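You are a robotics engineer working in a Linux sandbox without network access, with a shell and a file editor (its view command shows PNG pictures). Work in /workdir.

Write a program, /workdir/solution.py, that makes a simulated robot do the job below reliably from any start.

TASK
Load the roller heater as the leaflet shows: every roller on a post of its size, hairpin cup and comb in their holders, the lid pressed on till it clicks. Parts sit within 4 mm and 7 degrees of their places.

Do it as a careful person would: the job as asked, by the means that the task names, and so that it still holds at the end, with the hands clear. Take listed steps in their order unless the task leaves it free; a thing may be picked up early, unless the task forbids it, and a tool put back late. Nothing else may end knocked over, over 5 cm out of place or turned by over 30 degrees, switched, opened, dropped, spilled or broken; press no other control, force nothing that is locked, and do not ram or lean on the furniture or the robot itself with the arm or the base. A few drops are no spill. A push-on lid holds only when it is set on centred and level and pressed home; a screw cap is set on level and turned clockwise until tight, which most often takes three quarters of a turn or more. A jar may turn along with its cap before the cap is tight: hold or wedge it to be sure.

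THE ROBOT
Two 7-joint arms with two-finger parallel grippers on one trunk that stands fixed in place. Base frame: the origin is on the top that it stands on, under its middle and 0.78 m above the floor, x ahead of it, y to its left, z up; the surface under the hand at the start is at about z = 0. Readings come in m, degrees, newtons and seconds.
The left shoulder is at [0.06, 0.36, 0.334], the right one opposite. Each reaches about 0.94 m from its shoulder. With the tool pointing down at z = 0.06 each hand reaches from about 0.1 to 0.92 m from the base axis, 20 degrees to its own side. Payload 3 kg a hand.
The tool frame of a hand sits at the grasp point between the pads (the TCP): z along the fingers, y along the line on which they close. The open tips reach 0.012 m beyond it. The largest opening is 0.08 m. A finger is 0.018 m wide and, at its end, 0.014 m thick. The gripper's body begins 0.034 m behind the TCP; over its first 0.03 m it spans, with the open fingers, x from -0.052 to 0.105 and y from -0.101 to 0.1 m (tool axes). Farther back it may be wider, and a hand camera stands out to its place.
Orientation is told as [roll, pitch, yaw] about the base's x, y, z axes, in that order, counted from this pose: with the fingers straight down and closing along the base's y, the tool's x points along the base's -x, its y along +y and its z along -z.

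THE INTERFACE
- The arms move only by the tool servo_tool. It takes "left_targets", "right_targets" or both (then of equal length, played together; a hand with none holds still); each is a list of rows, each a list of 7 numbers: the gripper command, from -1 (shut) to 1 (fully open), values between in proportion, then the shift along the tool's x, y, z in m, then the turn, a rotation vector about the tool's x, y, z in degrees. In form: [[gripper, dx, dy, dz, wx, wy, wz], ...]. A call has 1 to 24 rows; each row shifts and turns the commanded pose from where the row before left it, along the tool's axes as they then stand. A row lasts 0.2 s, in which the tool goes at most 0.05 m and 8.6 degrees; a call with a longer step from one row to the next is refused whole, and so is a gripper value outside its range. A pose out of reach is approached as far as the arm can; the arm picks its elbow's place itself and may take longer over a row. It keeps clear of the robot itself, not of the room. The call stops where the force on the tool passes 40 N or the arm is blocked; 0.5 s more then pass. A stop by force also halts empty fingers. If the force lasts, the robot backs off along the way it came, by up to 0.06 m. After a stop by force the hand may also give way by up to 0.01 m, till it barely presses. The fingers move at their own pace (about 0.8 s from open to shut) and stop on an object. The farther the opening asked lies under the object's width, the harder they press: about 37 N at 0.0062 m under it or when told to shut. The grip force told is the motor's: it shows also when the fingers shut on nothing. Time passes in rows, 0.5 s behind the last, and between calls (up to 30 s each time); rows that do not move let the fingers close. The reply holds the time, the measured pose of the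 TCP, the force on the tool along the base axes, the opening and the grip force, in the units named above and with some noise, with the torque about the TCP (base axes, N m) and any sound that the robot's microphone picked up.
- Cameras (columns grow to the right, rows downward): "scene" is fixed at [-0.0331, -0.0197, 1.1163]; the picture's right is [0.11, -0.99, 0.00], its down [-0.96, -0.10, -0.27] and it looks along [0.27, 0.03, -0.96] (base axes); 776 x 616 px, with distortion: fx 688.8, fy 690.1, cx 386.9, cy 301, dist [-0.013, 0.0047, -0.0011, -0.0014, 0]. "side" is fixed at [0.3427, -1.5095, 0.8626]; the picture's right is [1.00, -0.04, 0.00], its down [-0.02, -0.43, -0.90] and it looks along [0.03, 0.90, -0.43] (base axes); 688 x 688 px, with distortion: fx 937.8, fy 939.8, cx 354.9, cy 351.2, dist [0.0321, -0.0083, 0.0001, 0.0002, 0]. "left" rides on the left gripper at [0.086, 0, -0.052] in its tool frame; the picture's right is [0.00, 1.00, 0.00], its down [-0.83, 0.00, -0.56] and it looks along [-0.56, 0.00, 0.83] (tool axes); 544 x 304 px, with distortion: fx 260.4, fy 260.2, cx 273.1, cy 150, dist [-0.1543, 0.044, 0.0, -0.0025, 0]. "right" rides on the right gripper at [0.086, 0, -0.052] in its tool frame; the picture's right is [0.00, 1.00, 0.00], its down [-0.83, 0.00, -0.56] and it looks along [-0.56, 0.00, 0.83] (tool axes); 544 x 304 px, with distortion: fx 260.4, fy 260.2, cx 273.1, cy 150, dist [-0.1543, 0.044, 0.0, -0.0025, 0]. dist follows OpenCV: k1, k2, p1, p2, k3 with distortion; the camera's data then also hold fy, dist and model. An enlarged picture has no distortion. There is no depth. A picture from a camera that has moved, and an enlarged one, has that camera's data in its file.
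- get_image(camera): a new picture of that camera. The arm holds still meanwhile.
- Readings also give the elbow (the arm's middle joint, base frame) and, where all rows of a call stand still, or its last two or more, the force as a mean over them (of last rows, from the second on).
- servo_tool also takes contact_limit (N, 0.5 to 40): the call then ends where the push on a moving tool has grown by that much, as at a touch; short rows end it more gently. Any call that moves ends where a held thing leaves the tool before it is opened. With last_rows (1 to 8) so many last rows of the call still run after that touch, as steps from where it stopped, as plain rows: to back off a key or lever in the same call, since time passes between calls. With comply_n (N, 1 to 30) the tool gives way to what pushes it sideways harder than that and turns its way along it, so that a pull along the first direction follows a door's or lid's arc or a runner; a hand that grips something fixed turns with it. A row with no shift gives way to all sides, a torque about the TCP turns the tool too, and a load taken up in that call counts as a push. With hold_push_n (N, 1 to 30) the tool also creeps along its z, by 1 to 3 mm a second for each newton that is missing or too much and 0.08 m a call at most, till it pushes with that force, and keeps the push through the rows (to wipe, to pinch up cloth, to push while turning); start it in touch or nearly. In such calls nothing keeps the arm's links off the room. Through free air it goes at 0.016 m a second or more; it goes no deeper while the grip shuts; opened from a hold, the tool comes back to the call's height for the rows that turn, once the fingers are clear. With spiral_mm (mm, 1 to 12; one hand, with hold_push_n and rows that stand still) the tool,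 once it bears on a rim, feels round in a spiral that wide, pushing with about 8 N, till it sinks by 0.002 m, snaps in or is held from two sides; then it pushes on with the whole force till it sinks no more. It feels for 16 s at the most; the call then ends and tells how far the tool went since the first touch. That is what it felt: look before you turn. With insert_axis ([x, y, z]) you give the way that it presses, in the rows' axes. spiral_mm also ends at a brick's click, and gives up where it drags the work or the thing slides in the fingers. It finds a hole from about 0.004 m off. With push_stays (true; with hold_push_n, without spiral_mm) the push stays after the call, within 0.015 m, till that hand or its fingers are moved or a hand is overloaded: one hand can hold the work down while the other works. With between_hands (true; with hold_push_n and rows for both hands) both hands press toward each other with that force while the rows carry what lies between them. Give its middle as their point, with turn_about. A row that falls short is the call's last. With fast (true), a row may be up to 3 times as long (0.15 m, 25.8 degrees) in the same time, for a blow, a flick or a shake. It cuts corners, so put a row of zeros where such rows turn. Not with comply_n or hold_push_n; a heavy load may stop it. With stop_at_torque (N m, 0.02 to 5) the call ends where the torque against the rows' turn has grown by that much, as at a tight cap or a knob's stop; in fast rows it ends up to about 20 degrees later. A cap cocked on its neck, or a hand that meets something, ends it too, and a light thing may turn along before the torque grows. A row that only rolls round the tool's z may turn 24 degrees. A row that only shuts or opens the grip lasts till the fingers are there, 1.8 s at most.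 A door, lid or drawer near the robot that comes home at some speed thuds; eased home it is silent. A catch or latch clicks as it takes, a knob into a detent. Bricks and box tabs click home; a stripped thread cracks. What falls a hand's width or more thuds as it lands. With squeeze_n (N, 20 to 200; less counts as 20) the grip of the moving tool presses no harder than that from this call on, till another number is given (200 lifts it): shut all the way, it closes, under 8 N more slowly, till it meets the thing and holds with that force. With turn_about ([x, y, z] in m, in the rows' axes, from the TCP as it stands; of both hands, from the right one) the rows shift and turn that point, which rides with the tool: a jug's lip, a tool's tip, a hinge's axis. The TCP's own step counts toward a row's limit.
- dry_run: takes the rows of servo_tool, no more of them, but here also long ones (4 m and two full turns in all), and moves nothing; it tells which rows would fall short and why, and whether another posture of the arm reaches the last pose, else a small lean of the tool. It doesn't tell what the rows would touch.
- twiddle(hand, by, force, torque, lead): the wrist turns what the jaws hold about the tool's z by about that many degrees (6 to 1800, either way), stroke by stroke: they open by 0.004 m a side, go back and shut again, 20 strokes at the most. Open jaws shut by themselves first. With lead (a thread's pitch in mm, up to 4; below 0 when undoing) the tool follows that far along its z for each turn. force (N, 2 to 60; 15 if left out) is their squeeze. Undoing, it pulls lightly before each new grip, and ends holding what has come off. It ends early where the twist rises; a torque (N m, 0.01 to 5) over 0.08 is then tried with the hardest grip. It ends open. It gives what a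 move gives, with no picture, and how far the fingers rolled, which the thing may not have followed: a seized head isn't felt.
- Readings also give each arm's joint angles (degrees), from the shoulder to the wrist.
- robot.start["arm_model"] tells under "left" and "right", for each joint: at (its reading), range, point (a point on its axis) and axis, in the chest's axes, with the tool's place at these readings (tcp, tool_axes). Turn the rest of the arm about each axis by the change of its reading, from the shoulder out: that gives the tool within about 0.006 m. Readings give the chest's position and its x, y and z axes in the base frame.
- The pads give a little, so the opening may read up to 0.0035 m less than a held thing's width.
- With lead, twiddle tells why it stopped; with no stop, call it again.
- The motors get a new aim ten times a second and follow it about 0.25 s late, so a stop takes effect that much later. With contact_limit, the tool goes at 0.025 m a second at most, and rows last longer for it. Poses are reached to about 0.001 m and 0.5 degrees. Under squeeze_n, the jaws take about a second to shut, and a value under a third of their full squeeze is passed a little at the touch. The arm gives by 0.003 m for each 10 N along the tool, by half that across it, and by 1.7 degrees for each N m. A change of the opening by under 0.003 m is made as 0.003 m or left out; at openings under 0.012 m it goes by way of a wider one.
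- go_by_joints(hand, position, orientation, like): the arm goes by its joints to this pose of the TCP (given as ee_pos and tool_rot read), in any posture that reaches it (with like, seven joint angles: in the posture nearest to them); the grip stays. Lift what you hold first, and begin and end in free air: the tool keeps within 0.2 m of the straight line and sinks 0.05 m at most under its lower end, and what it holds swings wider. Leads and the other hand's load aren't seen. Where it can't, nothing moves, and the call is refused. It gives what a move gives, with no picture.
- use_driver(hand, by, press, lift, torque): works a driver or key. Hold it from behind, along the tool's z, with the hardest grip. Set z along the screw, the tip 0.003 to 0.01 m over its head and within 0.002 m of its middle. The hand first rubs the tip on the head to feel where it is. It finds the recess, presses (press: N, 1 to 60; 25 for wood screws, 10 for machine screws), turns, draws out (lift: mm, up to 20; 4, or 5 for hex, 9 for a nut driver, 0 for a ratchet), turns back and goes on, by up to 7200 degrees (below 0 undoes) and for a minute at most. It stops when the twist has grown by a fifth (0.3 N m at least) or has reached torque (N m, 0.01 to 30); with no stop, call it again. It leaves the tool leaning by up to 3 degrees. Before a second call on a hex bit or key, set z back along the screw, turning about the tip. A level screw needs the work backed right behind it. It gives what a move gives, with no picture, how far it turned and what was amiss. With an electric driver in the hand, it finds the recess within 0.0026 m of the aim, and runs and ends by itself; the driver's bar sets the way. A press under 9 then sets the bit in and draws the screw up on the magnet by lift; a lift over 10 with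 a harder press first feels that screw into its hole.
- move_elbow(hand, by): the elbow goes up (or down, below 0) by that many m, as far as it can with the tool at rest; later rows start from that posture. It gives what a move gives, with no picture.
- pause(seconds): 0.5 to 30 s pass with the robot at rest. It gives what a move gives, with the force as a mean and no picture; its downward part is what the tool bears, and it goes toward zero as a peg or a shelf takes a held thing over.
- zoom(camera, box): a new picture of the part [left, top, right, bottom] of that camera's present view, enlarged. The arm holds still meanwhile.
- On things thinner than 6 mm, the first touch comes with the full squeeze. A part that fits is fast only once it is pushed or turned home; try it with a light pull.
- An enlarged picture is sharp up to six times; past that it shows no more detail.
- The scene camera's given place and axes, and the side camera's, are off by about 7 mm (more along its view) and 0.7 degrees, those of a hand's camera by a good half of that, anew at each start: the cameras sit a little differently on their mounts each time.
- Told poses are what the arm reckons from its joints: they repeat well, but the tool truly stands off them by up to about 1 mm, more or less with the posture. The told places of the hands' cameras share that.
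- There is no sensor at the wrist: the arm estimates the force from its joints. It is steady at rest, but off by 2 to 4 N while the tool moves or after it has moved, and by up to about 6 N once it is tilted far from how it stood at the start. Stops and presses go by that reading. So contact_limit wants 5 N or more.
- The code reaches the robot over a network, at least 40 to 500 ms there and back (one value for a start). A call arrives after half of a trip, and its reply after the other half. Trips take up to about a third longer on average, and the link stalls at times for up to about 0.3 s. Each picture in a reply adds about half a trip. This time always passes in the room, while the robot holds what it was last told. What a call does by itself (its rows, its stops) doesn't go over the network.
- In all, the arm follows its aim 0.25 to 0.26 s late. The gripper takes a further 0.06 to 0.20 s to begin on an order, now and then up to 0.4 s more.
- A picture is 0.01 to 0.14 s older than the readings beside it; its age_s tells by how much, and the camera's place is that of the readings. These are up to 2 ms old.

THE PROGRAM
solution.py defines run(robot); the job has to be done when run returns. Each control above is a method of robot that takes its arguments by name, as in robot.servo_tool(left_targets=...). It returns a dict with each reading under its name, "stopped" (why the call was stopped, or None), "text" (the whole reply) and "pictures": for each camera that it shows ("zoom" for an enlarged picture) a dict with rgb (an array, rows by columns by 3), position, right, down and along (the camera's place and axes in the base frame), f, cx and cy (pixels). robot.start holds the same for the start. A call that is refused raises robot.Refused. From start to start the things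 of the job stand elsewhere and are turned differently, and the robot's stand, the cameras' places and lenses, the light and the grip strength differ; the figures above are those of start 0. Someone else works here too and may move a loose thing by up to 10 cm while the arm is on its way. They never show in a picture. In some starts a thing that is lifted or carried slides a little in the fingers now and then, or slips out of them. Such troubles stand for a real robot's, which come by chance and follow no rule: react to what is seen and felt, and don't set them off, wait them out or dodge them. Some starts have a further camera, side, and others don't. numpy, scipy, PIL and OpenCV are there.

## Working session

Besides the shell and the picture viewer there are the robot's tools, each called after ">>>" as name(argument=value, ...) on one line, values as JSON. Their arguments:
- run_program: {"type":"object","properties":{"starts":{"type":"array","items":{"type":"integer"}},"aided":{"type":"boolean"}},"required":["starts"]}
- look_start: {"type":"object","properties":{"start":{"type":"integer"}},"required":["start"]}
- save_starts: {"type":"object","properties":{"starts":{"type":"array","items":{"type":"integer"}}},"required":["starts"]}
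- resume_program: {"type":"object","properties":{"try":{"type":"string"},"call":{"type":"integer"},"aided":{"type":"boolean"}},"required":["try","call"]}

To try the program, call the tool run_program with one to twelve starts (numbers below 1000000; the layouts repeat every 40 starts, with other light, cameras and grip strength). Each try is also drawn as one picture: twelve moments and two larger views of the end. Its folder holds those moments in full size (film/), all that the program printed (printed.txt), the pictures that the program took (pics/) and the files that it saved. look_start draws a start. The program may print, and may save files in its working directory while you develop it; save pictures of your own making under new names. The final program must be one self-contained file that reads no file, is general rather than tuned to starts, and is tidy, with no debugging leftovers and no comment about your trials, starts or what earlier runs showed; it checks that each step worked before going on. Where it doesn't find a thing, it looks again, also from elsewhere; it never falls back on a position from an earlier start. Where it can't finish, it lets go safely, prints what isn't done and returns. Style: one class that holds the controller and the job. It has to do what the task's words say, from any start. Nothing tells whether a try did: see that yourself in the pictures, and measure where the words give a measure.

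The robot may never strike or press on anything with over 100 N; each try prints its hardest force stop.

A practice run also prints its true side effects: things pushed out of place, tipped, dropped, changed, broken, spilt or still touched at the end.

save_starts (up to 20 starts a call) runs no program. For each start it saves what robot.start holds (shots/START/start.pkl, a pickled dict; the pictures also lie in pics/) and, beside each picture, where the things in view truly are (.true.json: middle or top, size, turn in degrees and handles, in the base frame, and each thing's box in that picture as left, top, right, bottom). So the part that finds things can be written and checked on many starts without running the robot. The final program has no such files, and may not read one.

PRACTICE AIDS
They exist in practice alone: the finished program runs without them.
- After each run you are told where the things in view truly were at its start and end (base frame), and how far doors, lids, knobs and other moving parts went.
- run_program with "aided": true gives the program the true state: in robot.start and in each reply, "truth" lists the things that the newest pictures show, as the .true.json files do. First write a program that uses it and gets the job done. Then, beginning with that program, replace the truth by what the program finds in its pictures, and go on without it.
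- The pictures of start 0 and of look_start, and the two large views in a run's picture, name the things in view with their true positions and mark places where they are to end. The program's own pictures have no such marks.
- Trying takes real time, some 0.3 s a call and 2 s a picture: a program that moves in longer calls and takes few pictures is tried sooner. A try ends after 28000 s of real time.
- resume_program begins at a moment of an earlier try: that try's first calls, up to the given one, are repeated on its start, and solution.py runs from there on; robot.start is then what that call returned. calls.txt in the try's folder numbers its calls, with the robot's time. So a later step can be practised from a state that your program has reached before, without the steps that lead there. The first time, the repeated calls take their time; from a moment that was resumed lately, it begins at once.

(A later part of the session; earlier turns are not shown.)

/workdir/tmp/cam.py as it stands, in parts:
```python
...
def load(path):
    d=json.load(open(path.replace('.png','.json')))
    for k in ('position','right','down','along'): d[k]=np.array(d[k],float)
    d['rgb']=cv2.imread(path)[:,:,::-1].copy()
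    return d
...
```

```bash
cd /workdir && cat src/c_motion.py src/f_job.py
```

```text
class RollerLoader:
    """Finds the heater and its parts, plans clear arm motions and loads the parts one by one."""

    def __init__(self, robot):
        self.robot = robot
        self.state = dict(robot.start)
        self.arms = {hand: make_arm(robot.start, hand) for hand in HANDS}
        self.feet = [block(np.eye(4), arm.points[0], 0.077, 0.077, 0.12, True) for arm in self.arms.values()]
        self.feet.append(block(np.eye(4), (0, 0), 0.055, 0.055, 0.12, True))
        self.opening = {hand: 0.08 for hand in HANDS}
        self.aim = {hand: self.tool(hand) for hand in HANDS}
        self.load = {hand: None for hand in HANDS}
        self.mounts = {camera: np.eye(4) for camera in ("scene", *HANDS)}
        self.whites = {camera: np.ones(3) for camera in self.mounts}
        self.heater = None
        self.mat = None
        self.things = []
        self.setbacks = 0
        self.clicked = False
        self.random = np.random.default_rng(0)

    # ------------------------------------------------------------ readings and plain moves

    def joints(self, hand):
        return np.radians(self.state[hand + "_joint angles"])

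    def tool(self, hand):
        rot = Rotation.from_euler("xyz", self.state[hand + "_tool_rot"], degrees=True).as_matrix()
        return pose(self.state[hand + "_ee_pos"], rot) @ DOWN

    def width(self, hand):
        return self.state[hand + "_gripper_width"]

    def call(self, control, **arguments):
        try:
            reply = getattr(self.robot, control)(**arguments)
        except self.robot.Refused as refusal:
            raise Setback(f"{control} was refused: {refusal}") from None
        self.state.update(reply)
        self.clicked |= any("heard" in line and ("snap" in line or "click" in line)
                            for line in reply["text"].splitlines())
        return reply

    def rows(self, hand, goal, step):
        """Rows that take the tool straight to the goal."""
        grip = float(np.clip(self.opening[hand] / 0.04 - 1, -1, 1))
        distance, angle = apart(self.aim[hand], goal)
        aims = [between(self.aim[hand], goal, part) for part in np.linspace(0, 1, int(max(distance / step, angle / 6)) + 2)]
        changes = [inv(a) @ b for a, b in zip(aims, aims[1:])]
        return [[grip, *change[:3, 3].tolist(), *np.degrees(rotvec(change[:3, :3])).tolist()] for change in changes]

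    def servo(self, hand, goal, step=0.025, **options):
        """Moves the tool straight to the goal; tells why it stopped, or None."""
        rows, stopped = self.rows(hand, goal, step), None
        while rows and not stopped:
            stopped = self.call("servo_tool", **{hand + "_targets": rows[:24]}, **options)["stopped"]
            rows = rows[24:]
        arrived = not stopped and apart(self.tool(hand), goal)[0] < 0.004
        self.aim[hand] = goal if arrived else self.tool(hand)
        return stopped

    def move(self, hand, goal, step=0.025, **options):
        """A straight move that has to arrive."""
        stopped = self.servo(hand, goal, step, **options)
        distance, angle = apart(self.tool(hand), goal)
        if stopped or distance > 0.004 or angle > 2.5:
            raise Setback(f"the {hand} hand ended {distance * 1000:.0f} mm from its goal ({stopped})")

    def grip(self, hand, opening, **options):
        if abs(opening - self.opening[hand]) > 1e-4:
            self.opening[hand] = opening
            self.servo(hand, self.aim[hand], **options)

    def reachable(self, hand, goal):
        return "fall short" not in self.call("dry_run", **{hand + "_targets": self.rows(hand, goal, 0.04)})["text"]

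    # ------------------------------------------------------------ clearance

    def solids(self, without=(), surround=True):
        """Everything that stands in the room, but for the given things and what the hands hold."""
        without = [*without, *(load.thing for load in self.load.values() if load)]
        solids = heater_solids(self.heater)
        for thing in self.things:
            if not any(thing is other for other in without):
                solids += thing_solids(thing.kind, thing.frame)
        # The table and the mat are sunk a little, so that fingers may come close to them.
        solids += [(pose([0, 0, -1.008]), np.array([3.0, 3.0, 1.0]), False),
                   (self.mat @ pose([0, 0, -0.058]), np.array([MAT[0], MAT[1], 0.05]), False)]
        if surround:
            # The leaflet leans back behind the mat; the iron and an open case stand beside it.
            sheet = self.mat @ pose([0.185, 0, -MAT_TOP]) @ spun(15, Y) @ pose([0.05, 0, 0.13])
            solids += [(sheet, np.array([0.05, 0.5, 0.145]), False), block(self.mat, (0.11, -0.6), 0.15, 0.135, 0.08),
                       block(self.mat, (0.13, -0.6), 0.13, 0.1, 0.155), block(self.mat, (0.1, -0.8), 0.25, 0.18, 0.2),
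                       block(self.mat, (0.3, -0.9), 0.1, 0.28, 0.46), block(self.mat, (0.65, 0), 0.2, 2.0, 1.5)]
        return solids

    def body(self, hand, q, opening, load=None):
        """Spheres over the arm, the hand and its load: centres, radii and the links they ride on."""
        arm = self.arms[hand]
        frames = link_frames(arm, q)
        balls = hand_spheres(opening)
        riders = np.full(len(balls), 7)
        if load:
            extra = thing_spheres(load.thing.kind)
            balls = np.vstack([balls, np.column_stack([place_points(load.grip, extra[:, :3]), extra[:, 3]])])
            riders = np.r_[riders, np.full(len(extra), 8)]
        links = frames[..., arm.link, :, :]
        centres = np.concatenate([apply(links[..., :3, :3], arm.centres) + links[..., :3, 3],
                                  place_points(frames[..., 7, :, :] @ arm.tool, balls[:, :3])], -2)
        return centres, np.r_[arm.radii, balls[:, 3]], np.r_[arm.link, riders]

    def guarded(self, centres, radii):
        """Below zero where the robot would refuse to bring a hand so near to its own feet."""
        room = gap(centres, radii, self.feet) - 0.031
        return np.where(room > 0, 1.0, room)

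    def clearance(self, hand, q, solids, load=None, opening=None, mates=None, bare=False):
        """For each posture of the other arm and each of this one, the least gap to the room and to the robot.

        With bare, the hand's own gap to the room is left to the caller."""
        other = OTHER[hand]
        centres, radii, link = self.body(hand, q, self.opening[hand] if opening is None else opening, load)
        outer, end, upper = link >= 3, link >= 6, (link == 1) | (link == 2)
        exposed = outer & (link < 7) if bare else outer
        own = norm(centres[:, end, None] - centres[:, None, upper], axis=-1) - radii[end, None] - radii[upper]
        least = np.min([gap(centres[:, exposed], radii[exposed], solids), own.min((1, 2)) - 0.01,
                        self.guarded(centres[:, link == 7], radii[link == 7]),
                        sphere_gap(centres[:, outer], radii[outer], MAST[:, :3], MAST[:, 3] + 0.01),
                        sphere_gap(centres[:, end], radii[end], centres[0, link == 0], radii[link == 0] + 0.005)], 0)
        gaps = []
        for mate in [self.joints(other)] if mates is None else mates:
            others, sizes, links = self.body(other, mate, 0.04)
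            sizes = sizes + np.select([links == 0, links < 7], [0.01, 0.025], -0.005)
            gaps.append(np.minimum(least, sphere_gap(centres[:, outer], radii[outer], others, sizes)))
        return np.array(gaps)

    def hand_gap(self, tools, opening, solids):
        balls = hand_spheres(opening)
        centres, radii = place_points(tools, balls[:, :3]), balls[:, 3]
        return np.min([gap(centres, radii, solids), sphere_gap(centres, radii, MAST[:, :3], MAST[:, 3]),
                       self.guarded(centres, radii)], 0)

    def approach(self, hand, goal, above, solids, mates, limit=np.inf):
        """The best posture from which the tool goes straight from above to the goal, with one for the other arm."""
        arm, best = self.arms[hand], None
        q = postures(arm, goal) if limit > 0.5 else np.empty((0, 7))
        q = q[effort(arm, q) < limit]
        if not len(q):
            return None
        q = q[np.argsort(effort(arm, q))[:30]]
        strain, room = effort(arm, q), self.clearance(hand, q, solids, None, 0.04, mates, True).max(0)
        cost = strain + 50 * np.maximum(0, 0.03 - room)
        for i in [i for i in np.argsort(cost) if room[i] > 0][:9:2]:
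            path = follow(arm, q[i], above) if cost[i] < limit else None
            if path is None:
                continue
            rooms = self.clearance(hand, path, solids, None, 0.04, mates, True).min(1)
            costs = strain[i] + 50 * np.maximum(0, 0.03 - rooms) + 0.3 * (np.arange(len(mates)) > 0)
            k = np.where(rooms > 0, costs, np.inf).argmin()
            if rooms[k] > 0 and costs[k] < limit:
                best = SimpleNamespace(hand=hand, goal=goal, above=above, q=path[-1], low=q[i], mate=mates[k],
                                       cost=costs[k], room=rooms[k])
                limit = best.cost - 0.3
        return best

    # ------------------------------------------------------------ moves through free air

    def route(self, hand, goal):
        """Postures by which the arm gets to the goal posture without touching anything."""
        arm, load, solids = self.arms[hand], self.load[hand], self.solids()
        ends = np.array([self.joints(hand), goal])
        slack = self.clearance(hand, ends, solids, load)[0] - 0.002
        if slack[1] < -0.008:
            raise Setback(f"the {hand} arm has no room where it is to go")
        level = load and load.thing.kind in ("cup", "lid")

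        def clear(q):
            need = np.minimum(0.02, (slack + 0.04 * cdist(q, ends)).min(1))
            free = (self.clearance(hand, q, solids, load)[0] >= need) & (limit_room(arm, q) > 0.02)
            return free & ((tool_pose(arm, q) @ load.grip)[:, 2, 2] > np.cos(np.radians(20))) if level else free

        def passable(a, b):
            return clear(np.linspace(a, b, int(np.abs(b - a).max() / 0.04) + 2)).all()

        if passable(*ends):
            return [goal]
        stops = [READY]
        for q, shift in product([*ends, ends.mean(0)], (0.04, 0.08, 0.14)):
            tool = tool_pose(arm, q)
            paths = (follow(arm, q, aim) for aim in (moved(tool, shift * Z), tool @ pose(-shift * Z)))
            stops += [path[-1] for path in paths if path is not None]
        mixes = self.random.dirichlet(np.full(len(stops), 0.15), 150) @ np.array(stops)
        stops = np.vstack([stops, mixes + self.random.normal(0, 1, (150, 7)) * np.linspace(0, 0.5, 150)[:, None]])
        stops = np.vstack([ends, stops[clear(stops)]])
        lengths, checked = cdist(stops, stops) + 0.4, set()
        for _ in range(600):
            before = dijkstra(lengths, indices=1, return_predecessors=True)[1]
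            path = [0]
            while before[path[-1]] >= 0:
                path.append(before[path[-1]])
            if len(path) == 1:
                break
            for a, b in sorted(set(zip(path, path[1:])) - checked, key=min):
                if not passable(stops[a], stops[b]):
                    lengths[a, b] = lengths[b, a] = np.inf
                    break
                checked.add((a, b))
            else:
                return list(stops[path[1:]])
        raise Setback(f"no clear way for the {hand} arm")

    def swing_to(self, hand, end):
        """Goes straight by the joints to a posture; tells whether the robot took that on."""
        trace = tool_pose(self.arms[hand], np.linspace(self.joints(hand), end, 15))
        aim, trace = trace[-1], trace[:, :3, 3]
        bulge = norm(trace - np.linspace(trace[0], trace[-1], 15), axis=1).max()
        if bulge > 0.17 or trace[:, 2].min() < min(trace[0, 2], trace[-1, 2]) - 0.04:
            return False
        angles = Rotation.from_matrix((aim @ DOWN)[:3, :3]).as_euler("xyz", degrees=True)
        try:
            stopped = self.call("go_by_joints", hand=hand, position=aim[:3, 3].tolist(), orientation=angles.tolist(),
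                                like=np.degrees(end).tolist())["stopped"]
        except Setback:
            return False
        arrived = not stopped and apart(self.tool(hand), aim)[0] < 0.01
        self.aim[hand] = aim if arrived else self.tool(hand)
        if not arrived:
            raise Setback(f"the {hand} arm was stopped on its way ({stopped})")
        return True

    def travel(self, hand, goal):
        """Takes the arm to a posture. A leg that the robot declines is halved, and if short, steered by the tool."""
        stops = self.route(hand, goal) if np.abs(goal - self.joints(hand)).max() > 0.03 else []
        while stops:
            begin, end = self.joints(hand), stops.pop(0)
            if not self.swing_to(hand, end):
                if np.abs(end - begin).max() > 0.25 and len(stops) < 12:
                    stops[:0] = [(begin + end) / 2, end]
                    continue
                self.move(hand, tool_pose(self.arms[hand], end))
            self.check_load(hand)

    def arrange(self, hand, goal, mate):
        """Brings the other arm to the posture mate and then this one to its goal."""
        other = OTHER[hand]
        if np.abs(mate - self.joints(other)).max() > 0.03:
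            if self.clearance(other, np.linspace(self.joints(other), mate, 20), []).min() < 0.01:
                self.travel(hand, READY)
            self.travel(other, mate)
        self.travel(hand, goal)

    def check_load(self, hand):
        load = self.load[hand]
        if load and self.width(hand) < load.width - max(0.0025, 0.3 * load.width):
            self.load[hand] = None
            raise Setback(f"the {load.thing.kind} part slipped out of the {hand} hand")

    # ------------------------------------------------------------ handling

    def close_on(self, hand, thing, grasp, opening):
        """Shuts the fingers and checks that they hold the thing."""
        self.grip(hand, 0, squeeze_n=SQUEEZE.get(thing.kind, 40))
        if abs(self.width(hand) - span(thing.kind, grasp) + 0.0005) > 0.003:
            self.grip(hand, opening)
            raise Setback(f"the {hand} hand did not get hold of the {thing.kind} part")
        self.load[hand] = SimpleNamespace(thing=thing, grip=settled(thing.kind, inv(self.tool(hand)) @ thing.frame),
                                          width=self.width(hand), clear_of=None, passed=False)

    def release(self, hand, room):
        """Opens the fingers by that much and goes up."""
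        load, self.load[hand] = self.load[hand], None
        load.thing.frame = self.tool(hand) @ load.grip
        self.grip(hand, min(0.08, load.width + room))
        self.move(hand, moved(self.tool(hand), 0.05 * Z))

    def take(self, plan):
        """Looks at the thing from close by, grips it and lifts it."""
        hand, thing = plan.hand, plan.thing
        self.grip(hand, plan.opening)
        self.arrange(hand, plan.q, plan.mate)
        views = [self.look(hand)]
        self.sight(thing, views, required=False)
        if not self.reachable(hand, thing.frame @ plan.grasp):
            raise Setback(f"the {hand} hand does not reach the {thing.kind} part")
        self.move(hand, moved(thing.frame @ plan.grasp, 0.04 * Z))
        self.sight(thing, views + [self.look(hand)])
        goal = thing.frame @ plan.grasp
        if self.hand_gap(goal, plan.opening, self.solids([thing], False)) < 0:
            raise Setback(f"no room for the fingers at the {thing.kind} part")
        self.move(hand, moved(goal, 0.025 * Z))
        self.move(hand, goal, contact_limit=10)
        self.close_on(hand, thing, plan.grasp, plan.opening)
        self.load[hand].clear_of = plan.clear_of
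        height = 0.03 if thing.kind == "lid" and plan.clear_of else plan.above[2, 3] - plan.goal[2, 3]
        self.move(hand, moved(goal, height * Z))
        self.check_load(hand)

    def hand_over(self, meeting):
        """Passes the load to the other hand, which takes it by its top."""
        giver, taker = meeting.offer.hand, meeting.take.hand
        load = self.load[giver]
        opening = span(load.thing.kind, meeting.top) + 0.016
        self.arrange(giver, meeting.offer.low, PARK)
        self.grip(taker, opening)
        self.travel(taker, meeting.take.q)
        try:
            self.sight_load(giver, [self.look(taker), self.look(giver)])
            load.thing.frame = self.tool(giver) @ load.grip
            goal = load.thing.frame @ meeting.top
            self.move(taker, goal @ pose(-0.03 * Z))
            self.check_load(giver)
            self.move(taker, goal, contact_limit=10)
            self.close_on(taker, load.thing, meeting.top, opening)
        except Setback:
            self.servo(taker, meeting.take.above)
            raise
        self.load[giver], self.load[taker].passed = None, True
        self.grip(giver, load.width + 0.016)
        self.move(giver, meeting.offer.above)
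        self.servo(taker, goal @ pose(-0.03 * Z))
        self.travel(giver, PARK)

    def set_down(self, hand):
        plan = self.resting(hand)
        if not plan:
            raise Setback(f"no free place for the {self.load[hand].thing.kind} part")
        self.arrange(hand, plan.q, plan.mate)
        self.move(hand, moved(plan.goal, 0.015 * Z))
        self.servo(hand, moved(plan.goal, -0.004 * Z), step=0.005, contact_limit=6)
        self.check_load(hand)
        self.release(hand, 0.012)

    def seat(self, plan):
        """Lowers the load into its seat until it rests there, and lets it go."""
        hand, load = plan.hand, self.load[plan.hand]
        kind = load.thing.kind
        self.arrange(hand, plan.q, plan.mate)
        view = self.look(hand)
        self.sight_heater(view)
        self.sight_load(hand, [view])
        goal = self.seat_frame(kind, plan.seat) @ spun(plan.spin) @ inv(load.grip)
        self.move(hand, moved(goal, (self.tool(hand)[2, 3] - goal[2, 3]) * Z))
        self.check_load(hand)
        self.servo(hand, moved(goal, (ENTRY.get(kind, 0.044) + 0.008) * Z), contact_limit=7)
        self.servo(hand, moved(goal, (plan.lift or -0.004) * Z), step=0.005, contact_limit=7)
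        self.check_load(hand)
        left = self.tool(hand)[2, 3] - goal[2, 3] - plan.lift
        if left > 0.006:
            raise Setback(f"the {kind} part stopped {left * 1000:.0f} mm above its seat")
        if kind == "lid":
            self.press_home(hand)
        load.thing.seat = plan.seat
        self.release(hand, 0.006)
        load.thing.frame = self.seat_frame(kind, plan.seat)

    def press_home(self, hand):
        """Presses the lid down until it clicks."""
        still = self.rows(hand, self.aim[hand], 1)
        for force in (15, 24, 30):
            reply = self.call("servo_tool", **{hand + "_targets": still * 10}, hold_push_n=force)
            self.aim[hand] = self.tool(hand)
            if "click" in reply["text"]:
                return
        raise Setback("the lid did not click")

    def deliver(self, hand):
        """Takes the next step with what the hand holds."""
        load = self.load[hand]
        plan = not load.clear_of and self.seating(hand)
        easy = plan and plan.cost < EASY
        meeting = not (easy or load.clear_of or load.passed) and self.meeting(hand)
        if meeting:
            self.hand_over(meeting)
        elif plan and (plan.cost < EASY + DETOUR_COST or load.thing.kind in FLAT):
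            self.seat(plan)
        else:
            self.set_down(hand)

    def withdraw(self):
        """Lifts a hand that is down among the things."""
        for hand in HANDS:
            tool, load = self.tool(hand), self.load[hand]
            lowest = (tool @ load.grip)[2, 3] - HALF[load.thing.kind][2] if load else tool[2, 3] - 0.02
            if lowest < CARRY_HEIGHT - 0.005:
                self.servo(hand, moved(tool, (CARRY_HEIGHT - lowest) * Z))

    def park(self):
        for hand in sorted(HANDS, key=lambda hand: self.tool(hand)[2, 3]):
            self.travel(hand, PARK)

    # ------------------------------------------------------------ the job

    def step(self):
        """Does the next step of the job; tells whether there was one."""
        for hand in HANDS:
            if self.load[hand]:
                self.deliver(hand)
                return True
        self.park()
        self.survey()
        kind = next((kind for kind in SEATS if self.free_seats(kind)), None)
        if kind is None:
            return False
        loose = [thing for thing in self.things if thing.kind == kind and thing.seat is None]
        if not loose:
            raise Setback(f"a {kind} part is missing")
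        standing = [thing for thing in loose if thing.frame[2, 2] > 0.7]
        if not standing:
            loose = [loose[self.setbacks % len(loose)]]
            self.inspect(loose[0])
        self.take(self.choose(standing or loose))
        return True

    def run(self):
        for hand in HANDS:
            self.servo(hand, moved(self.tool(hand), [-0.08, 0, 0.1]), 0.045)
        self.prepare()
        seated = 0
        while self.setbacks < 8:
            try:
                if not self.step():
                    break
            except Setback as setback:
                print(f"Setback: {setback}")
                self.setbacks += 1
                self.withdraw()
            if sum(thing.seat is not None for thing in self.things) > seated:
                seated, self.setbacks = seated + 1, 0
```

```bash
cd /workdir && cat src/d_plan.py; for f in tmp/dev.py tmp/x4.py tmp/v.py tmp/v1.py tmp/show.py tmp/t3.py; do echo "#### $f"; cat $f; done
```

```text
    # ------------------------------------------------------------ planning grasps and placings

    def best_way(self, hands, tools, costs, opening, solids, heights, least_gap):
        """The best way to bring a hand straight down to one of the tool poses, or None.

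        After setbacks chance has a say, so that another way is tried."""
        tools, best, bar = np.array(tools), None, np.inf
        room = np.min([self.hand_gap(moved(tools, lift * Z), opening, solids) for lift in (0, 0.01, 0.025, 0.05)], 0)
        costs = costs + tightness(room)
        ranks = costs[:, None] + self.random.uniform(0, self.setbacks, (len(tools), len(hands)))
        order = [divmod(k, len(hands)) for k in np.argsort(ranks, None, "stable") if room[k // len(hands)] > least_gap]
        for i, h in order[:500]:
            for lower, height in enumerate(heights):
                above, rank = moved(tools[i], height * Z), ranks[i, h] + 0.5 * lower
                mates = [self.joints(OTHER[hands[h]]), *PARKS] if self.load[hands[h]] else PARKS
                plan = self.approach(hands[h], tools[i], above, solids, mates, bar - rank)
                if plan:
                    best, bar = plan, plan.cost + rank - 0.2
                    best.index, best.gap, best.cost = i, room[i], plan.cost + costs[i]
                    break
        return best

    def pick(self, thing, grasps, without=(), surround=True):
        """The best way to take the thing with one of the grasps, or None."""
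        if not grasps:
            return None
        frames, costs = (np.array(column) for column in zip(*grasps))
        opening = span(thing.kind, frames[0]) + 0.016
        solids = self.solids([thing, *without], surround)
        plan = self.best_way(HANDS, thing.frame @ frames, costs, opening, solids, (0.11, 0.075, 0.05), 0.002)
        if plan:
            plan.thing, plan.grasp, plan.opening, plan.clear_of = thing, frames[plan.index], opening, None
        return plan

    def seat_frame(self, kind, index):
        return self.heater @ pose(np.add(SEATS[kind][index], HALF[kind][2] * Z))

    def free_seats(self, kind):
        taken = {thing.seat for thing in self.things if thing.kind == kind}
        return [index for index in range(len(SEATS[kind])) if index not in taken]

    def seat_choices(self, kind, grip):
        """Free seats, turns and heights of release for a held thing, with the tool's poses and their costs."""
        spins = (0, 180) if kind in FLAT else range(0, 360, 15)
        lean = np.degrees(np.arccos(np.clip(-grip[2, 2], -1, 1)))
        choices = list(product(self.free_seats(kind), spins, RELEASE.get(kind, (0, 0.012)))) if lean < 52 else []
        tools = [moved(self.seat_frame(kind, seat), lift * Z) @ spun(spin) @ inv(grip) for seat, spin, lift in choices]
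        return choices, np.array(tools), np.array([0.5 * seat + 250 * lift + lean / 12 for seat, _, lift in choices])

    def seating(self, hand):
        """The best way to bring what the hand holds to a free seat, or None."""
        thing, grip = self.load[hand].thing, self.load[hand].grip
        choices, tools, costs = self.seat_choices(thing.kind, grip)
        height = CARRY_HEIGHT - MAT_TOP - SEATS[thing.kind][0][2]
        opening = self.load[hand].width + 0.006
        plan = choices and self.best_way([hand], tools, costs, opening, self.solids(), (height,), 0.001)
        if plan:
            plan.seat, plan.spin, plan.lift = choices[plan.index]
        return plan

    def rated_grasps(self, thing):
        """Grasps with the cost of what follows: going to the seat, passing the thing on, or setting it down."""
        kind, solids, extras, rated = thing.kind, self.solids([thing]), {}, []
        for grasp, cost in grasps_on(kind, thing.frame):
            grip = settled(kind, inv(grasp))
            key = tuple(np.round(grip[:3, 2:], 3).ravel())
            if key not in extras:
                _, tools, costs = self.seat_choices(kind, grip)
                room = self.hand_gap(tools, span(kind, grasp) + 0.006, solids) if len(tools) else costs
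                extras[key] = min([*(costs + tightness(room))[room > 0.003],
                                   *(PASSING_COST + extra for _, extra in takeovers(kind, inv(grip))),
                                   np.inf if kind in FLAT else DETOUR_COST])
            if extras[key] < np.inf:
                rated.append((grasp, cost + extras[key]))
        return rated

    def choose(self, things):
        """A way to take one of the things, or else to take away something that is in the way."""
        choices = [(thing, self.rated_grasps(thing)) for thing in things]
        choices += [(thing, lengthwise_grasps(thing.kind, thing.frame)) for thing in things]
        for surround in (True, False):
            best = None
            for thing, grasps in choices:
                plan = self.pick(thing, grasps, (), surround)
                if plan and plan.cost < EASY:
                    return plan
                best = plan if plan and (not best or plan.cost < best.cost) else best
            for (thing, grasps), other in product(choices, self.things):
                near = apart(thing.frame, other.frame)[0] < 0.1 + HALF[other.kind][0]
                if near and other.seat is None and other is not thing and other.kind != "comb":
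                    extra = PASSING_COST if other.kind == "lid" else DETOUR_COST
                    wanted = self.pick(thing, grasps, [other], surround)
                    if wanted and (not best or wanted.cost + extra < best.cost):
                        plan = self.pick(other, grasps_on(other.kind, other.frame), (), surround)
                        if plan:
                            best, plan.clear_of, plan.cost = plan, wanted, wanted.cost + extra
            if best:
                return best
        raise Setback(f"no way to take the {things[0].kind} part")

    def meeting(self, giver):
        """The best postures of both arms for passing the load to the other hand, or None."""
        taker, solids = OTHER[giver], self.solids()
        grasp = inv(self.load[giver].grip)
        tops = sorted(takeovers(self.load[giver].thing.kind, grasp), key=lambda top: top[1])[:8]
        choices, best = [], None
        for top, extra in tops * (240 // max(len(tops), 1)):
            # The two tools form a V, which is headed, tilted and placed at random.
            up = -unit(grasp[:3, 2] + top[:3, 2] - 0.05 * grasp[:3, 0])
            side = unit(np.cross(up, grasp[:3, 2] - top[:3, 2]))
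            vee = pose(np.zeros(3), np.column_stack([np.cross(side, up), side, up]))
            x, y, z, heading, tilt, roll = self.random.uniform([-0.07, -0.15, 0.18, 0, -30, -15],
                                                               [0.02, 0.15, 0.26, 360, 30, 15])
            frame = pose([self.mat[0, 3] + x, y, z]) @ spun(heading) @ spun(tilt, Y) @ spun(roll, X) @ inv(vee)
            if self.hand_gap(frame @ np.array([grasp, top]), 0.05, solids).min() > 0.02:
                strains = [effort(self.arms[hand], postures(self.arms[hand], frame @ tool)).min(initial=99)
                           for hand, tool in ((giver, grasp), (taker, top))]
                choices.append((sum(strains) + extra, extra, frame, top))
        for bound, extra, frame, top in sorted(choices, key=lambda choice: choice[0])[:100]:
            if bound > (best.cost - 0.3 if best else 99):
                break
            offer = self.approach(giver, frame @ grasp, frame @ grasp @ pose(-0.07 * Z), solids, [PARK])
            take = offer and self.approach(taker, frame @ top, frame @ top @ pose(-0.07 * Z), solids, [offer.low])
            if take and (not best or offer.cost + take.cost + extra < best.cost):
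                ways_out = [self.clearance(a.hand, np.linspace(a.q, PARK, 30), solids, None, 0.05, [b.low]).min()
                            for a, b in ((offer, take), (take, offer))]
                if min(ways_out) > 0.01:
                    best = SimpleNamespace(offer=offer, take=take, top=top, cost=offer.cost + take.cost + extra)
        return best

    def resting(self, hand):
        """The best way to set the load down on a free part of the mat, or None."""
        load, solids = self.load[hand], self.solids()
        kind, old = load.thing.kind, load.thing.frame
        axis = np.sign(old[2, 2]) * Z if abs(old[2, 2]) > 0.7 else unit(old[:3, 2] * [1, 1, 0])
        rest = pose(np.zeros(3), Rotation.align_vectors([axis], [old[:3, 2]])[0].as_matrix() @ old[:3, :3])
        height = HALF[kind][2] if axis[2] else HALF[kind][0]
        spots = np.array([self.mat @ pose([x, y, height]) @ rest
                          for x, y in product(np.linspace(-0.105, 0.09, 14), np.linspace(-0.39, 0.39, 40))])
        balls = thing_spheres(kind)
        centres = place_points(spots, balls[:, :3])
        room = gap(centres, balls[:, 3], [solid for solid in solids if solid[0][2, 3] > 0])
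        room = np.minimum(room, gap(centres, balls[:, 3], self.feet) - 0.05)
        room[(np.abs(place_points(inv(self.mat), centres)[..., :2]) > MAT).any((1, 2))] = 0
        if load.clear_of:
            wanted = hand_spheres(load.clear_of.opening)
            for tool in (load.clear_of.goal, moved(load.clear_of.goal, 0.04 * Z)):
                room = np.minimum(room, sphere_gap(centres, balls[:, 3], place_points(tool, wanted[:, :3]), wanted[:, 3]))
        costs = 4 * norm(spots[:, :3, 3] - old[:3, 3], axis=1) - 60 * np.minimum(room, 0.02 if kind == "lid" else 0.08)
        best = [i for i in np.argsort(costs) if room[i] > 0.008][:60]
        if not best:
            return None
        spins = [0] if kind == "lid" else range(0, 360, 30)
        frames = np.array([pose(spots[i, :3, 3]) @ spun(spin) @ pose((0, 0, 0), spots[i, :3, :3])
                           for i in best for spin in spins])
        costs = np.repeat(costs[best], len(spins))
        if not axis[2]:
            again = frames @ pose(-0.019 * Z) @ from_above(kind, frames[0])
            costs = costs + tightness(self.hand_gap(again, 2 * height + 0.016, solids))
        heights = (0.03,) if kind == "lid" else (0.08, 0.05)
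        return self.best_way([hand], frames @ inv(load.grip), costs, load.width + 0.012, solids, heights, 0.002)

#### tmp/dev.py
KINDS={'large hair roller':'large','medium hair roller':'medium','small hair roller':'small','hairpin cup':'cup','setting comb':'comb','clear heater lid':'lid'}
def from_truth(truth):
    things=[]; heater=None
    for t in truth:
        if t['name']=='roller heater': heater=pose([t['centre'][0],t['centre'][1],MAT_TOP])@spun(t['yaw']+90)
        if t['name'] not in KINDS: continue
        k=KINDS[t['name']]; c=np.array(t['centre'],float)
        if t['tilt']>45:
            a=np.radians(t['yaw']+90); f=along_axis(c,np.array([np.cos(a),np.sin(a),0]))
        elif k=='lid': f=pose(c-0.010*Z)@spun(t['yaw']+90)
        elif k=='comb': f=pose(c)@spun(t['yaw']+90)
        else: f=pose(c)
        things.append(SimpleNamespace(kind=k,frame=f,seat=None))
    return heater,things
#### tmp/x4.py
import time, pickle
np.set_printoptions(precision=4,suppress=True,linewidth=200)
class Dev(RollerLoader):
    def call(self, control, **a):
        r=super().call(control,**a)
        h=a.get('hand') or ('left' if 'left_targets' in a else 'right' if 'right_targets' in a else None)
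        o={k:v for k,v in a.items() if 'targets' not in k and k not in('like','position','orientation','hand')}
        if control=='dry_run': pass
        elif h and (control!='go_by_joints' or r['stopped']): print(f"  {control[:5]} {h[0]} {o} t={r['time_s']} p={r[h+'_ee_pos']} rot={r[h+'_tool_rot']} F={r[h+'_contact_force']} T={r[h+'_wrist_torque']} w={r[h+'_gripper_width']} g={r[h+'_grasp_force']} stop={r['stopped']}",[l for l in r['text'].split('\n') if 'heard' in l.lower() or 'click' in l.lower()])
        return r
    def snap(self,cam,tag,box=None):
        r=self.call('zoom',camera=cam,box=box) if box else self.call('get_image',camera=cam)
        self.shots.append(dict(tag=tag,cam=cam,pic=r['pictures']['zoom' if box else cam],truth=r.get('truth'),tools={h:self.tool(h) for h in HANDS},q={h:self.joints(h) for h in HANDS},w={h:self.width(h) for h in HANDS},loads={h:(l.thing.kind,l.grip) for h,l in self.load.items() if l}))
        print('  SNAP',len(self.shots)-1,tag); return r
    def look(self,h): return self.snap(h,self.tag)
    def sight(self,thing,views,required=True):
        c=[t for t in from_truth(views[-1]['truth'])[1] if t.kind==thing.kind]
        f=min(c,key=lambda t:apart(t.frame,thing.frame)[0]).frame if c else None
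        if f is None or apart(f,thing.frame)[0]>.01:
            if required: raise Setback('moved')
    def sight_heater(self,v): pass
    def sight_load(self,h,views):
        l=self.load[h]; c=[t for t in views[-1]['truth'] if KINDS.get(t['name'])==l.thing.kind]; f=self.tool(h)@l.grip
        if c: t=min(c,key=lambda t:norm(t['centre']-f[:3,3])); print('  INHAND',l.thing.kind,t['centre']-f[:3,3],t['tilt'],t['yaw'])
    def inspect(self,t): pass
    def survey(self):
        r=self.snap('scene','survey'); H,T=from_truth(r['truth']); print('  HEATER',H[:3,3]-self.heater[:3,3])
        for t in T:
            rel=(inv(self.heater)@t.frame)[:3,3]
            for i,s in enumerate(SEATS[t.kind]):
                e=rel-s-HALF[t.kind][2]*Z
                if norm(e)<.012: t.seat=i; print('  SEATED',t.kind,i,e) if t.kind not in ROLLERS else 0
        self.things=T; n=sum(t.seat is not None for t in T)
        if n in (0,7,11,12,13) and n not in self.zoomed:
            self.zoomed.add(n); p=r['pictures']['scene']
            for y in (.3,0,-.3):
                c=np.array([p['right'],p['down'],p['along']])@(self.mat[:3,3]+[-.02,y,.03]-p['position']); u,v=p['cx']+p['f']*c[0]/c[2],p['cy']+p['f']*c[1]/c[2]; d=p['f']*.24/c[2]; Hh,W=p['rgb'].shape[:2]
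                self.snap('scene',f'tile {n}',[int(max(0,u-d)),int(max(0,v-d)),int(min(W,u+d)),int(min(Hh,v+d))])
    def take(self,p):
        print('TAKE',p.thing.kind,p.thing.frame[:3,3],p.hand,p.cost,p.gap,'aside' if p.clear_of else ''); self.tag='take '+p.thing.kind; super().take(p)
    def seat(self,p):
        print('SEAT',p.hand,p.seat,p.lift,p.cost,p.gap); self.tag='seat '+self.load[p.hand].thing.kind; super().seat(p); self.snap(p.hand,'after')
    def press_home(self,h):
        self.snap(h,'lid down'); super().press_home(h); print(self.state['text'])
    def hand_over(self,m): self.tag='meet'; super().hand_over(m)
    def prepare(self):
        self.shots=[]; self.zoomed=set()
        self.heater,self.things=from_truth(self.state['truth']); self.mat=self.heater@pose([.03,0,0]); self.park()
        for h in HANDS:
            for d,spin,lean in ((.32,0,0),(.24,70,-15),(.3,180,15),(.22,-70,15),(.26,180,-20)):
                g=[viewpoint(self.heater[:3,3]+.04*Z,d,spin+e,lean) for e in (0,20,-20,40,-40)]
                p=self.best_way([h],g,np.array([0,.5,.5,1,1]),.08,self.solids(),(0,),.02)
                if p: self.arrange(h,p.q,p.mate); self.snap(h,'calib')
            self.park()
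def run(robot):
    import sys; sys.stdout=open('log.txt','w',buffering=1)
    d=Dev(robot)
    try: d.run()
    finally: sys.stdout=sys.__stdout__; pickle.dump(d.shots,open('shots.pkl','wb'))
#### tmp/v.py
import sys,json,pickle,time,glob
exec(''.join(open(f).read() for f in sorted(glob.glob('src/*.py')))); exec(open('tmp/dev.py').read())
np.set_printoptions(precision=2,suppress=True,linewidth=190)
def loader(s):
    return RollerLoader(SimpleNamespace(start=pickle.load(open(f'shots/{s%40}/start.pkl','rb'))))
def at(R,shot):
    for h in HANDS:
        R.state[h+'_joint angles']=np.degrees(shot['q'][h]); R.state[h+'_gripper_width']=shot['w'][h]; T=shot['tools'][h]
        R.state[h+'_ee_pos']=T[:3,3]; R.state[h+'_tool_rot']=Rotation.from_matrix((T@DOWN)[:3,:3]).as_euler('xyz',degrees=True)
    return R.as_view(shot['cam'],shot['pic'])
def draw(view,items,k=2,R=None):
    im=cv2.resize(np.clip(view.rgb[:,:,::-1]*1.2,0,255).astype(np.uint8),None,fx=k,fy=k,interpolation=cv2.INTER_CUBIC)
    for t,f in items:
        e=edge_marks(view,t.kind,f,.0014); hid=hidden(view.frame[:3,3],e.points,R.screens(view,t)) if R else e.shown*False
        for p,m,h in zip(pixels(view,e.points[e.shown]),e.marks[e.shown],hid[e.shown]):
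            if abs(p).max()<3000: cv2.circle(im,tuple(int(v) for v in (((p+.5)*k-.5)*8)),10,(255,128,0) if h else (0,255,0) if m>.5 else (0,0,255),-1,cv2.LINE_AA,3)
    return im
def delta(a,b): return np.r_[(a[:3,3]-b[:3,3])*1000,np.degrees(rotvec(a[:3,:3]@b[:3,:3].T))]
HEAT=SimpleNamespace(kind='heater')
#### tmp/v1.py
exec(open('tmp/v.py').read())
for s in (17,21):
    S=pickle.load(open(f'runs/013_start{s}/shots.pkl','rb')); R=loader(s); H,R.things=from_truth(S[10]['truth'])
    V=[at(R,x) for x in S[:10]]; t=time.time()
    F=R.fit(HEAT,moved(H,[.004,-.003,0]),V,np.array([.03,.03,1e-4,1e-4,1e-4,.05]),.014,cameras=HANDS)
    print(s,delta(F,H),{h:delta(R.mounts[h],np.eye(4)) for h in HANDS},[round(R.judge(HEAT,F,[v])[0],2) for v in V],time.time()-t)
cv2.imwrite('tmp/m0.png',np.vstack([np.hstack([draw(V[i],[(HEAT,F)],2,R)[:,130:1000] for i in r]) for r in ((0,1),(3,4),(7,8))]))
#### tmp/show.py
import sys,pickle,cv2,numpy as np
S=pickle.load(open(sys.argv[1]+'/shots.pkl','rb')); cols=int(sys.argv[2]); out=[]
if len(sys.argv)==3:
    print([(i,s['tag']) for i,s in enumerate(S)]); sys.exit()
for i in map(int,sys.argv[3:]):
    im=cv2.resize(S[i]['pic']['rgb'][:,:,::-1],(544,304)).copy(); cv2.putText(im,f"{i} {S[i]['tag']}",(3,14),0,.5,(0,255,255)); out.append(im)
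while len(out)%cols: out.append(out[0]*0)
cv2.imwrite('tmp/m0.png',np.vstack([np.hstack(out[i:i+cols]) for i in range(0,len(out),cols)]))
#### tmp/t3.py
import sys,json,pickle,time,glob
exec(''.join(open(f).read() for f in sorted(glob.glob('src/*.py')))); exec(open('tmp/dev.py').read())
np.set_printoptions(precision=3,suppress=True,linewidth=170)
class Off(RollerLoader):
    def setq(self,h,q):
        self.state[h+'_joint angles']=np.degrees(q); T=tool_pose(self.arms[h],q); self.state[h+'_ee_pos']=T[:3,3]
        self.state[h+'_tool_rot']=Rotation.from_matrix((T@DOWN)[:3,:3]).as_euler('xyz',degrees=True); self.aim[h]=T
    def travel(self,h,g):
        if np.abs(g-self.joints(h)).max()<.03: return
        try: st=self.route(h,g)
        except Setback:
            q=np.array([self.joints(h),g]); print('NOWAY',h,self.load[h] and self.load[h].thing.kind,np.degrees(q).round(),self.clearance(h,q,self.solids(),self.load[h]),limit_room(self.arms[h],q),tool_pose(self.arms[h],q)[:,:3,3],np.degrees(self.joints(OTHER[h])).round())
            raise
        L=np.linalg.norm(np.diff([self.joints(h)]+st,axis=0),axis=1).sum(); D=np.linalg.norm(g-self.joints(h))
        if L>D+1.5: self.log.append(f'[long {len(st)} {L:.1f}/{D:.1f}]')
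        self.setq(h,g)
    def servo(self,h,goal,step=0,**o):
        p=follow(self.arms[h],self.joints(h),goal)
        if p is None: return 'unreachable'
        self.setq(h,p[-1])
    def grip(self,h,o,**k):
        self.opening[h]=o; self.state[h+'_gripper_width']=o or self.w
    def close_on(self,h,t,g,o): self.w=span(t.kind,g); super().close_on(h,t,g,o)
    def reachable(self,*a): return True
    def look(self,*a): pass
    def sight(self,*a,**k): pass
    sight_load=sight_heater=inspect=survey=prepare=press_home=sight
    def take(self,p):
        self.log.append(f"\n  {p.thing.kind} {p.thing.frame[:2,3]} {'LY' if abs(p.thing.frame[2,2])<.7 else ''} {'ASIDE' if p.clear_of else ''} "+d(p)+(f' off {p.grasp[:3,3]}' if p.thing.kind=='comb' or abs(p.thing.frame[2,2])<.7 else '')); super().take(p)
    def seat(self,p): self.log.append(f'| seat lift {p.lift} '+d(p)); super().seat(p)
    def hand_over(self,m): self.log.append(f'\n      MEET {m.cost:.1f} {m.offer.goal[:3,3]} {m.offer.goal[:3,2]} {np.degrees(m.offer.low).round().astype(int).tolist()} {np.degrees(m.take.low).round().astype(int).tolist()}'); super().hand_over(m)
    def set_down(self,h):
        t=self.load[h].thing; super().set_down(h); t.frame[2,3]+=.004; self.log.append(f'| SETDOWN {t.frame[:3,3]}')
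def make(s):
    st=pickle.load(open(f'shots/{s}/start.pkl','rb')); R=Off(SimpleNamespace(start=st)); R.log=[]
    R.heater,R.things=from_truth(json.load(open(f'shots/{s}/pics/000_scene.true.json'))['things']); R.mat=R.heater@pose([.03,0,0])
    return R
def d(p): return f"{p.hand[0]} c{p.cost:.1f} gap {p.gap*1000:.0f} room {p.room*1000:.0f} lean {np.degrees(np.arccos(min(1,-p.goal[2,2]))):.0f}"
if __name__=='__main__':
  flip=int(sys.argv[1]); full=int(sys.argv[2])
  for s in map(int,sys.argv[3:]):
    R=make(s); t0=time.time()
    for t in R.things:
        if flip and abs(t.frame[2,2])<.7: t.frame=t.frame@spun(180,X)
    R.run(); lines=' '.join(R.log).split('\n')
    if full==2: lines=[l for l in lines if any(k in l for k in ('long','SETDOWN')) and 'lid' not in l or any(float(x)>8 for x in __import__('re').findall(r'(?: c|MEET )([\d.]+)',l)) and 'lid' not in l]
    if not full: lines=[l for l in lines if any(k in l for k in ('LY','ASIDE','MEET','comb','long','SETDOWN')) or 'lean 0' not in l.split('|')[0]]
    print(s,'seated',sum(t.seat is not None for t in R.things),'t %.0f'%(time.time()-t0),'\n'.join(lines),flush=True)
```

```bash
cd /workdir && python tmp/show.py runs/013_start21 3; python - <<'E'
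import pickle,json
S=pickle.load(open('/workdir/runs/013_start21/shots.pkl','rb'))
for t in S[10]['truth'][:30]: print({k:v for k,v in t.items() if k!='box'})
E
python tmp/show.py runs/013_start21 3 14 15 16 17 67 68 69 70 80 81 82 83
```

```text
[(0, 'calib'), (1, 'calib'), (2, 'calib'), (3, 'calib'), (4, 'calib'), (5, 'calib'), (6, 'calib'), (7, 'calib'), (8, 'calib'), (9, 'calib'), (10, 'survey'), (11, 'tile 0'), (12, 'tile 0'), (13, 'tile 0'), (14, 'take large'), (15, 'take large'), (16, 'seat large'), (17, 'after'), (18, 'survey'), (19, 'take large'), (20, 'take large'), (21, 'seat large'), (22, 'after'), (23, 'survey'), (24, 'take large'), (25, 'take large'), (26, 'seat large'), (27, 'after'), (28, 'survey'), (29, 'take large'), (30, 'take large'), (31, 'seat large'), (32, 'after'), (33, 'survey'), (34, 'take medium'), (35, 'take medium'), (36, 'seat medium'), (37, 'after'), (38, 'survey'), (39, 'take medium'), (40, 'take medium'), (41, 'seat medium'), (42, 'after'), (43, 'survey'), (44, 'take medium'), (45, 'take medium'), (46, 'seat medium'), (47, 'after'), (48, 'survey'), (49, 'tile 7'), (50, 'tile 7'), (51, 'tile 7'), (52, 'take small'), (53, 'take small'), (54, 'seat small'), (55, 'after'), (56, 'survey'), (57, 'take small'), (58, 'take small'), (59, 'seat small'), (60, 'after'), (61, 'survey'), (62, 'take small'), (63, 'take small'), (64, 'seat small'), (65, 'after'), (66, 'survey'), (67, 'take cup'), (68, 'take cup'), (69, 'seat cup'), (70, 'after'), (71, 'survey'), (72, 'tile 11'), (73, 'tile 11'), (74, 'tile 11'), (75, 'take lid'), (76, 'take lid'), (77, 'survey'), (78, 'survey'), (79, 'survey'), (80, 'take comb'), (81, 'take comb'), (82, 'seat comb'), (83, 'after'), (84, 'survey'), (85, 'tile 12'), (86, 'tile 12'), (87, 'tile 12'), (88, 'take lid'), (89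, 'take lid'), (90, 'seat lid'), (91, 'lid down'), (92, 'seat lid'), (93, 'lid down'), (94, 'seat lid'), (95, 'lid down'), (96, 'seat lid'), (97, 'lid down'), (98, 'seat lid'), (99, 'lid down'), (100, 'seat lid'), (101, 'lid down'), (102, 'seat lid'), (103, 'lid down'), (104, 'seat lid'), (105, 'lid down')]
{'name': 'roller heater', 'centre': [0.295, 0.04, 0.052], 'size': [0.28, 0.22, 0.085], 'yaw': -90.0, 'tilt': 0, 'foot_top_z': [0.009, 0.094]}
{'name': 'large hair roller', 'centre': [0.267, -0.334, 0.04], 'size': [0.04, 0.04, 0.062], 'yaw': 163.0, 'tilt': 0, 'foot_top_z': [0.009, 0.071]}
{'name': 'large hair roller', 'centre': [0.282, -0.155, 0.04], 'size': [0.04, 0.04, 0.062], 'yaw': -90.0, 'tilt': 0, 'foot_top_z': [0.009, 0.071]}
{'name': 'large hair roller', 'centre': [0.354, -0.227, 0.04], 'size': [0.04, 0.04, 0.062], 'yaw': -90.0, 'tilt': 0, 'foot_top_z': [0.009, 0.071]}
{'name': 'large hair roller', 'centre': [0.426, -0.155, 0.04], 'size': [0.04, 0.04, 0.062], 'yaw': -90.0, 'tilt': 0, 'foot_top_z': [0.009, 0.071]}
{'name': 'medium hair roller', 'centre': [0.21, -0.155, 0.04], 'size': [0.032, 0.032, 0.062], 'yaw': -90.0, 'tilt': 0, 'foot_top_z': [0.009, 0.071]}
{'name': 'medium hair roller', 'centre': [0.283, -0.298, 0.04], 'size': [0.032, 0.032, 0.062], 'yaw': -89.0, 'tilt': 0, 'foot_top_z': [0.009, 0.071]}
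{'name': 'medium hair roller', 'centre': [0.426, -0.227, 0.04], 'size': [0.032, 0.032, 0.062], 'yaw': -90.0, 'tilt': 0, 'foot_top_z': [0.009, 0.071]}
{'name': 'small hair roller', 'centre': [0.192, -0.392, 0.04], 'size': [0.025, 0.025, 0.062], 'yaw': -127.0, 'tilt': 0, 'foot_top_z': [0.009, 0.071]}
{'name': 'small hair roller', 'centre': [0.146, -0.193, 0.031], 'size': [0.025, 0.025, 0.062], 'yaw': -121.0, 'tilt': 0, 'foot_top_z': [0.0, 0.062]}
{'name': 'small hair roller', 'centre': [0.354, -0.155, 0.04], 'size': [0.025, 0.025, 0.062], 'yaw': -90.0, 'tilt': 0, 'foot_top_z': [0.009, 0.071]}
{'name': 'hairpin cup', 'centre': [0.354, -0.299, 0.032], 'size': [0.045, 0.045, 0.046], 'yaw': -90.0, 'tilt': 0, 'foot_top_z': [0.009, 0.055]}
{'name': 'setting comb', 'centre': [0.21, 0.32, 0.029], 'size': [0.12, 0.005, 0.04], 'yaw': -90.0, 'tilt': 0, 'foot_top_z': [0.009, 0.049]}
{'name': 'clear heater lid', 'centre': [0.355, 0.342, 0.062], 'size': [0.262, 0.166, 0.105], 'yaw': -90.0, 'tilt': 0, 'foot_top_z': [0.009, 0.114]}
{'name': 'case lid', 'centre': [0.589, -0.85, 0.282], 'handles': [[0.62, -0.85, 0.453]], 'moves': 'turns', 'axis': [0.0, 1.0, 0.0], 'pivot': [0.518, -0.85, 0.124], 'now': 102.0, 'shut_open': [0.0, 102.0]}
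```

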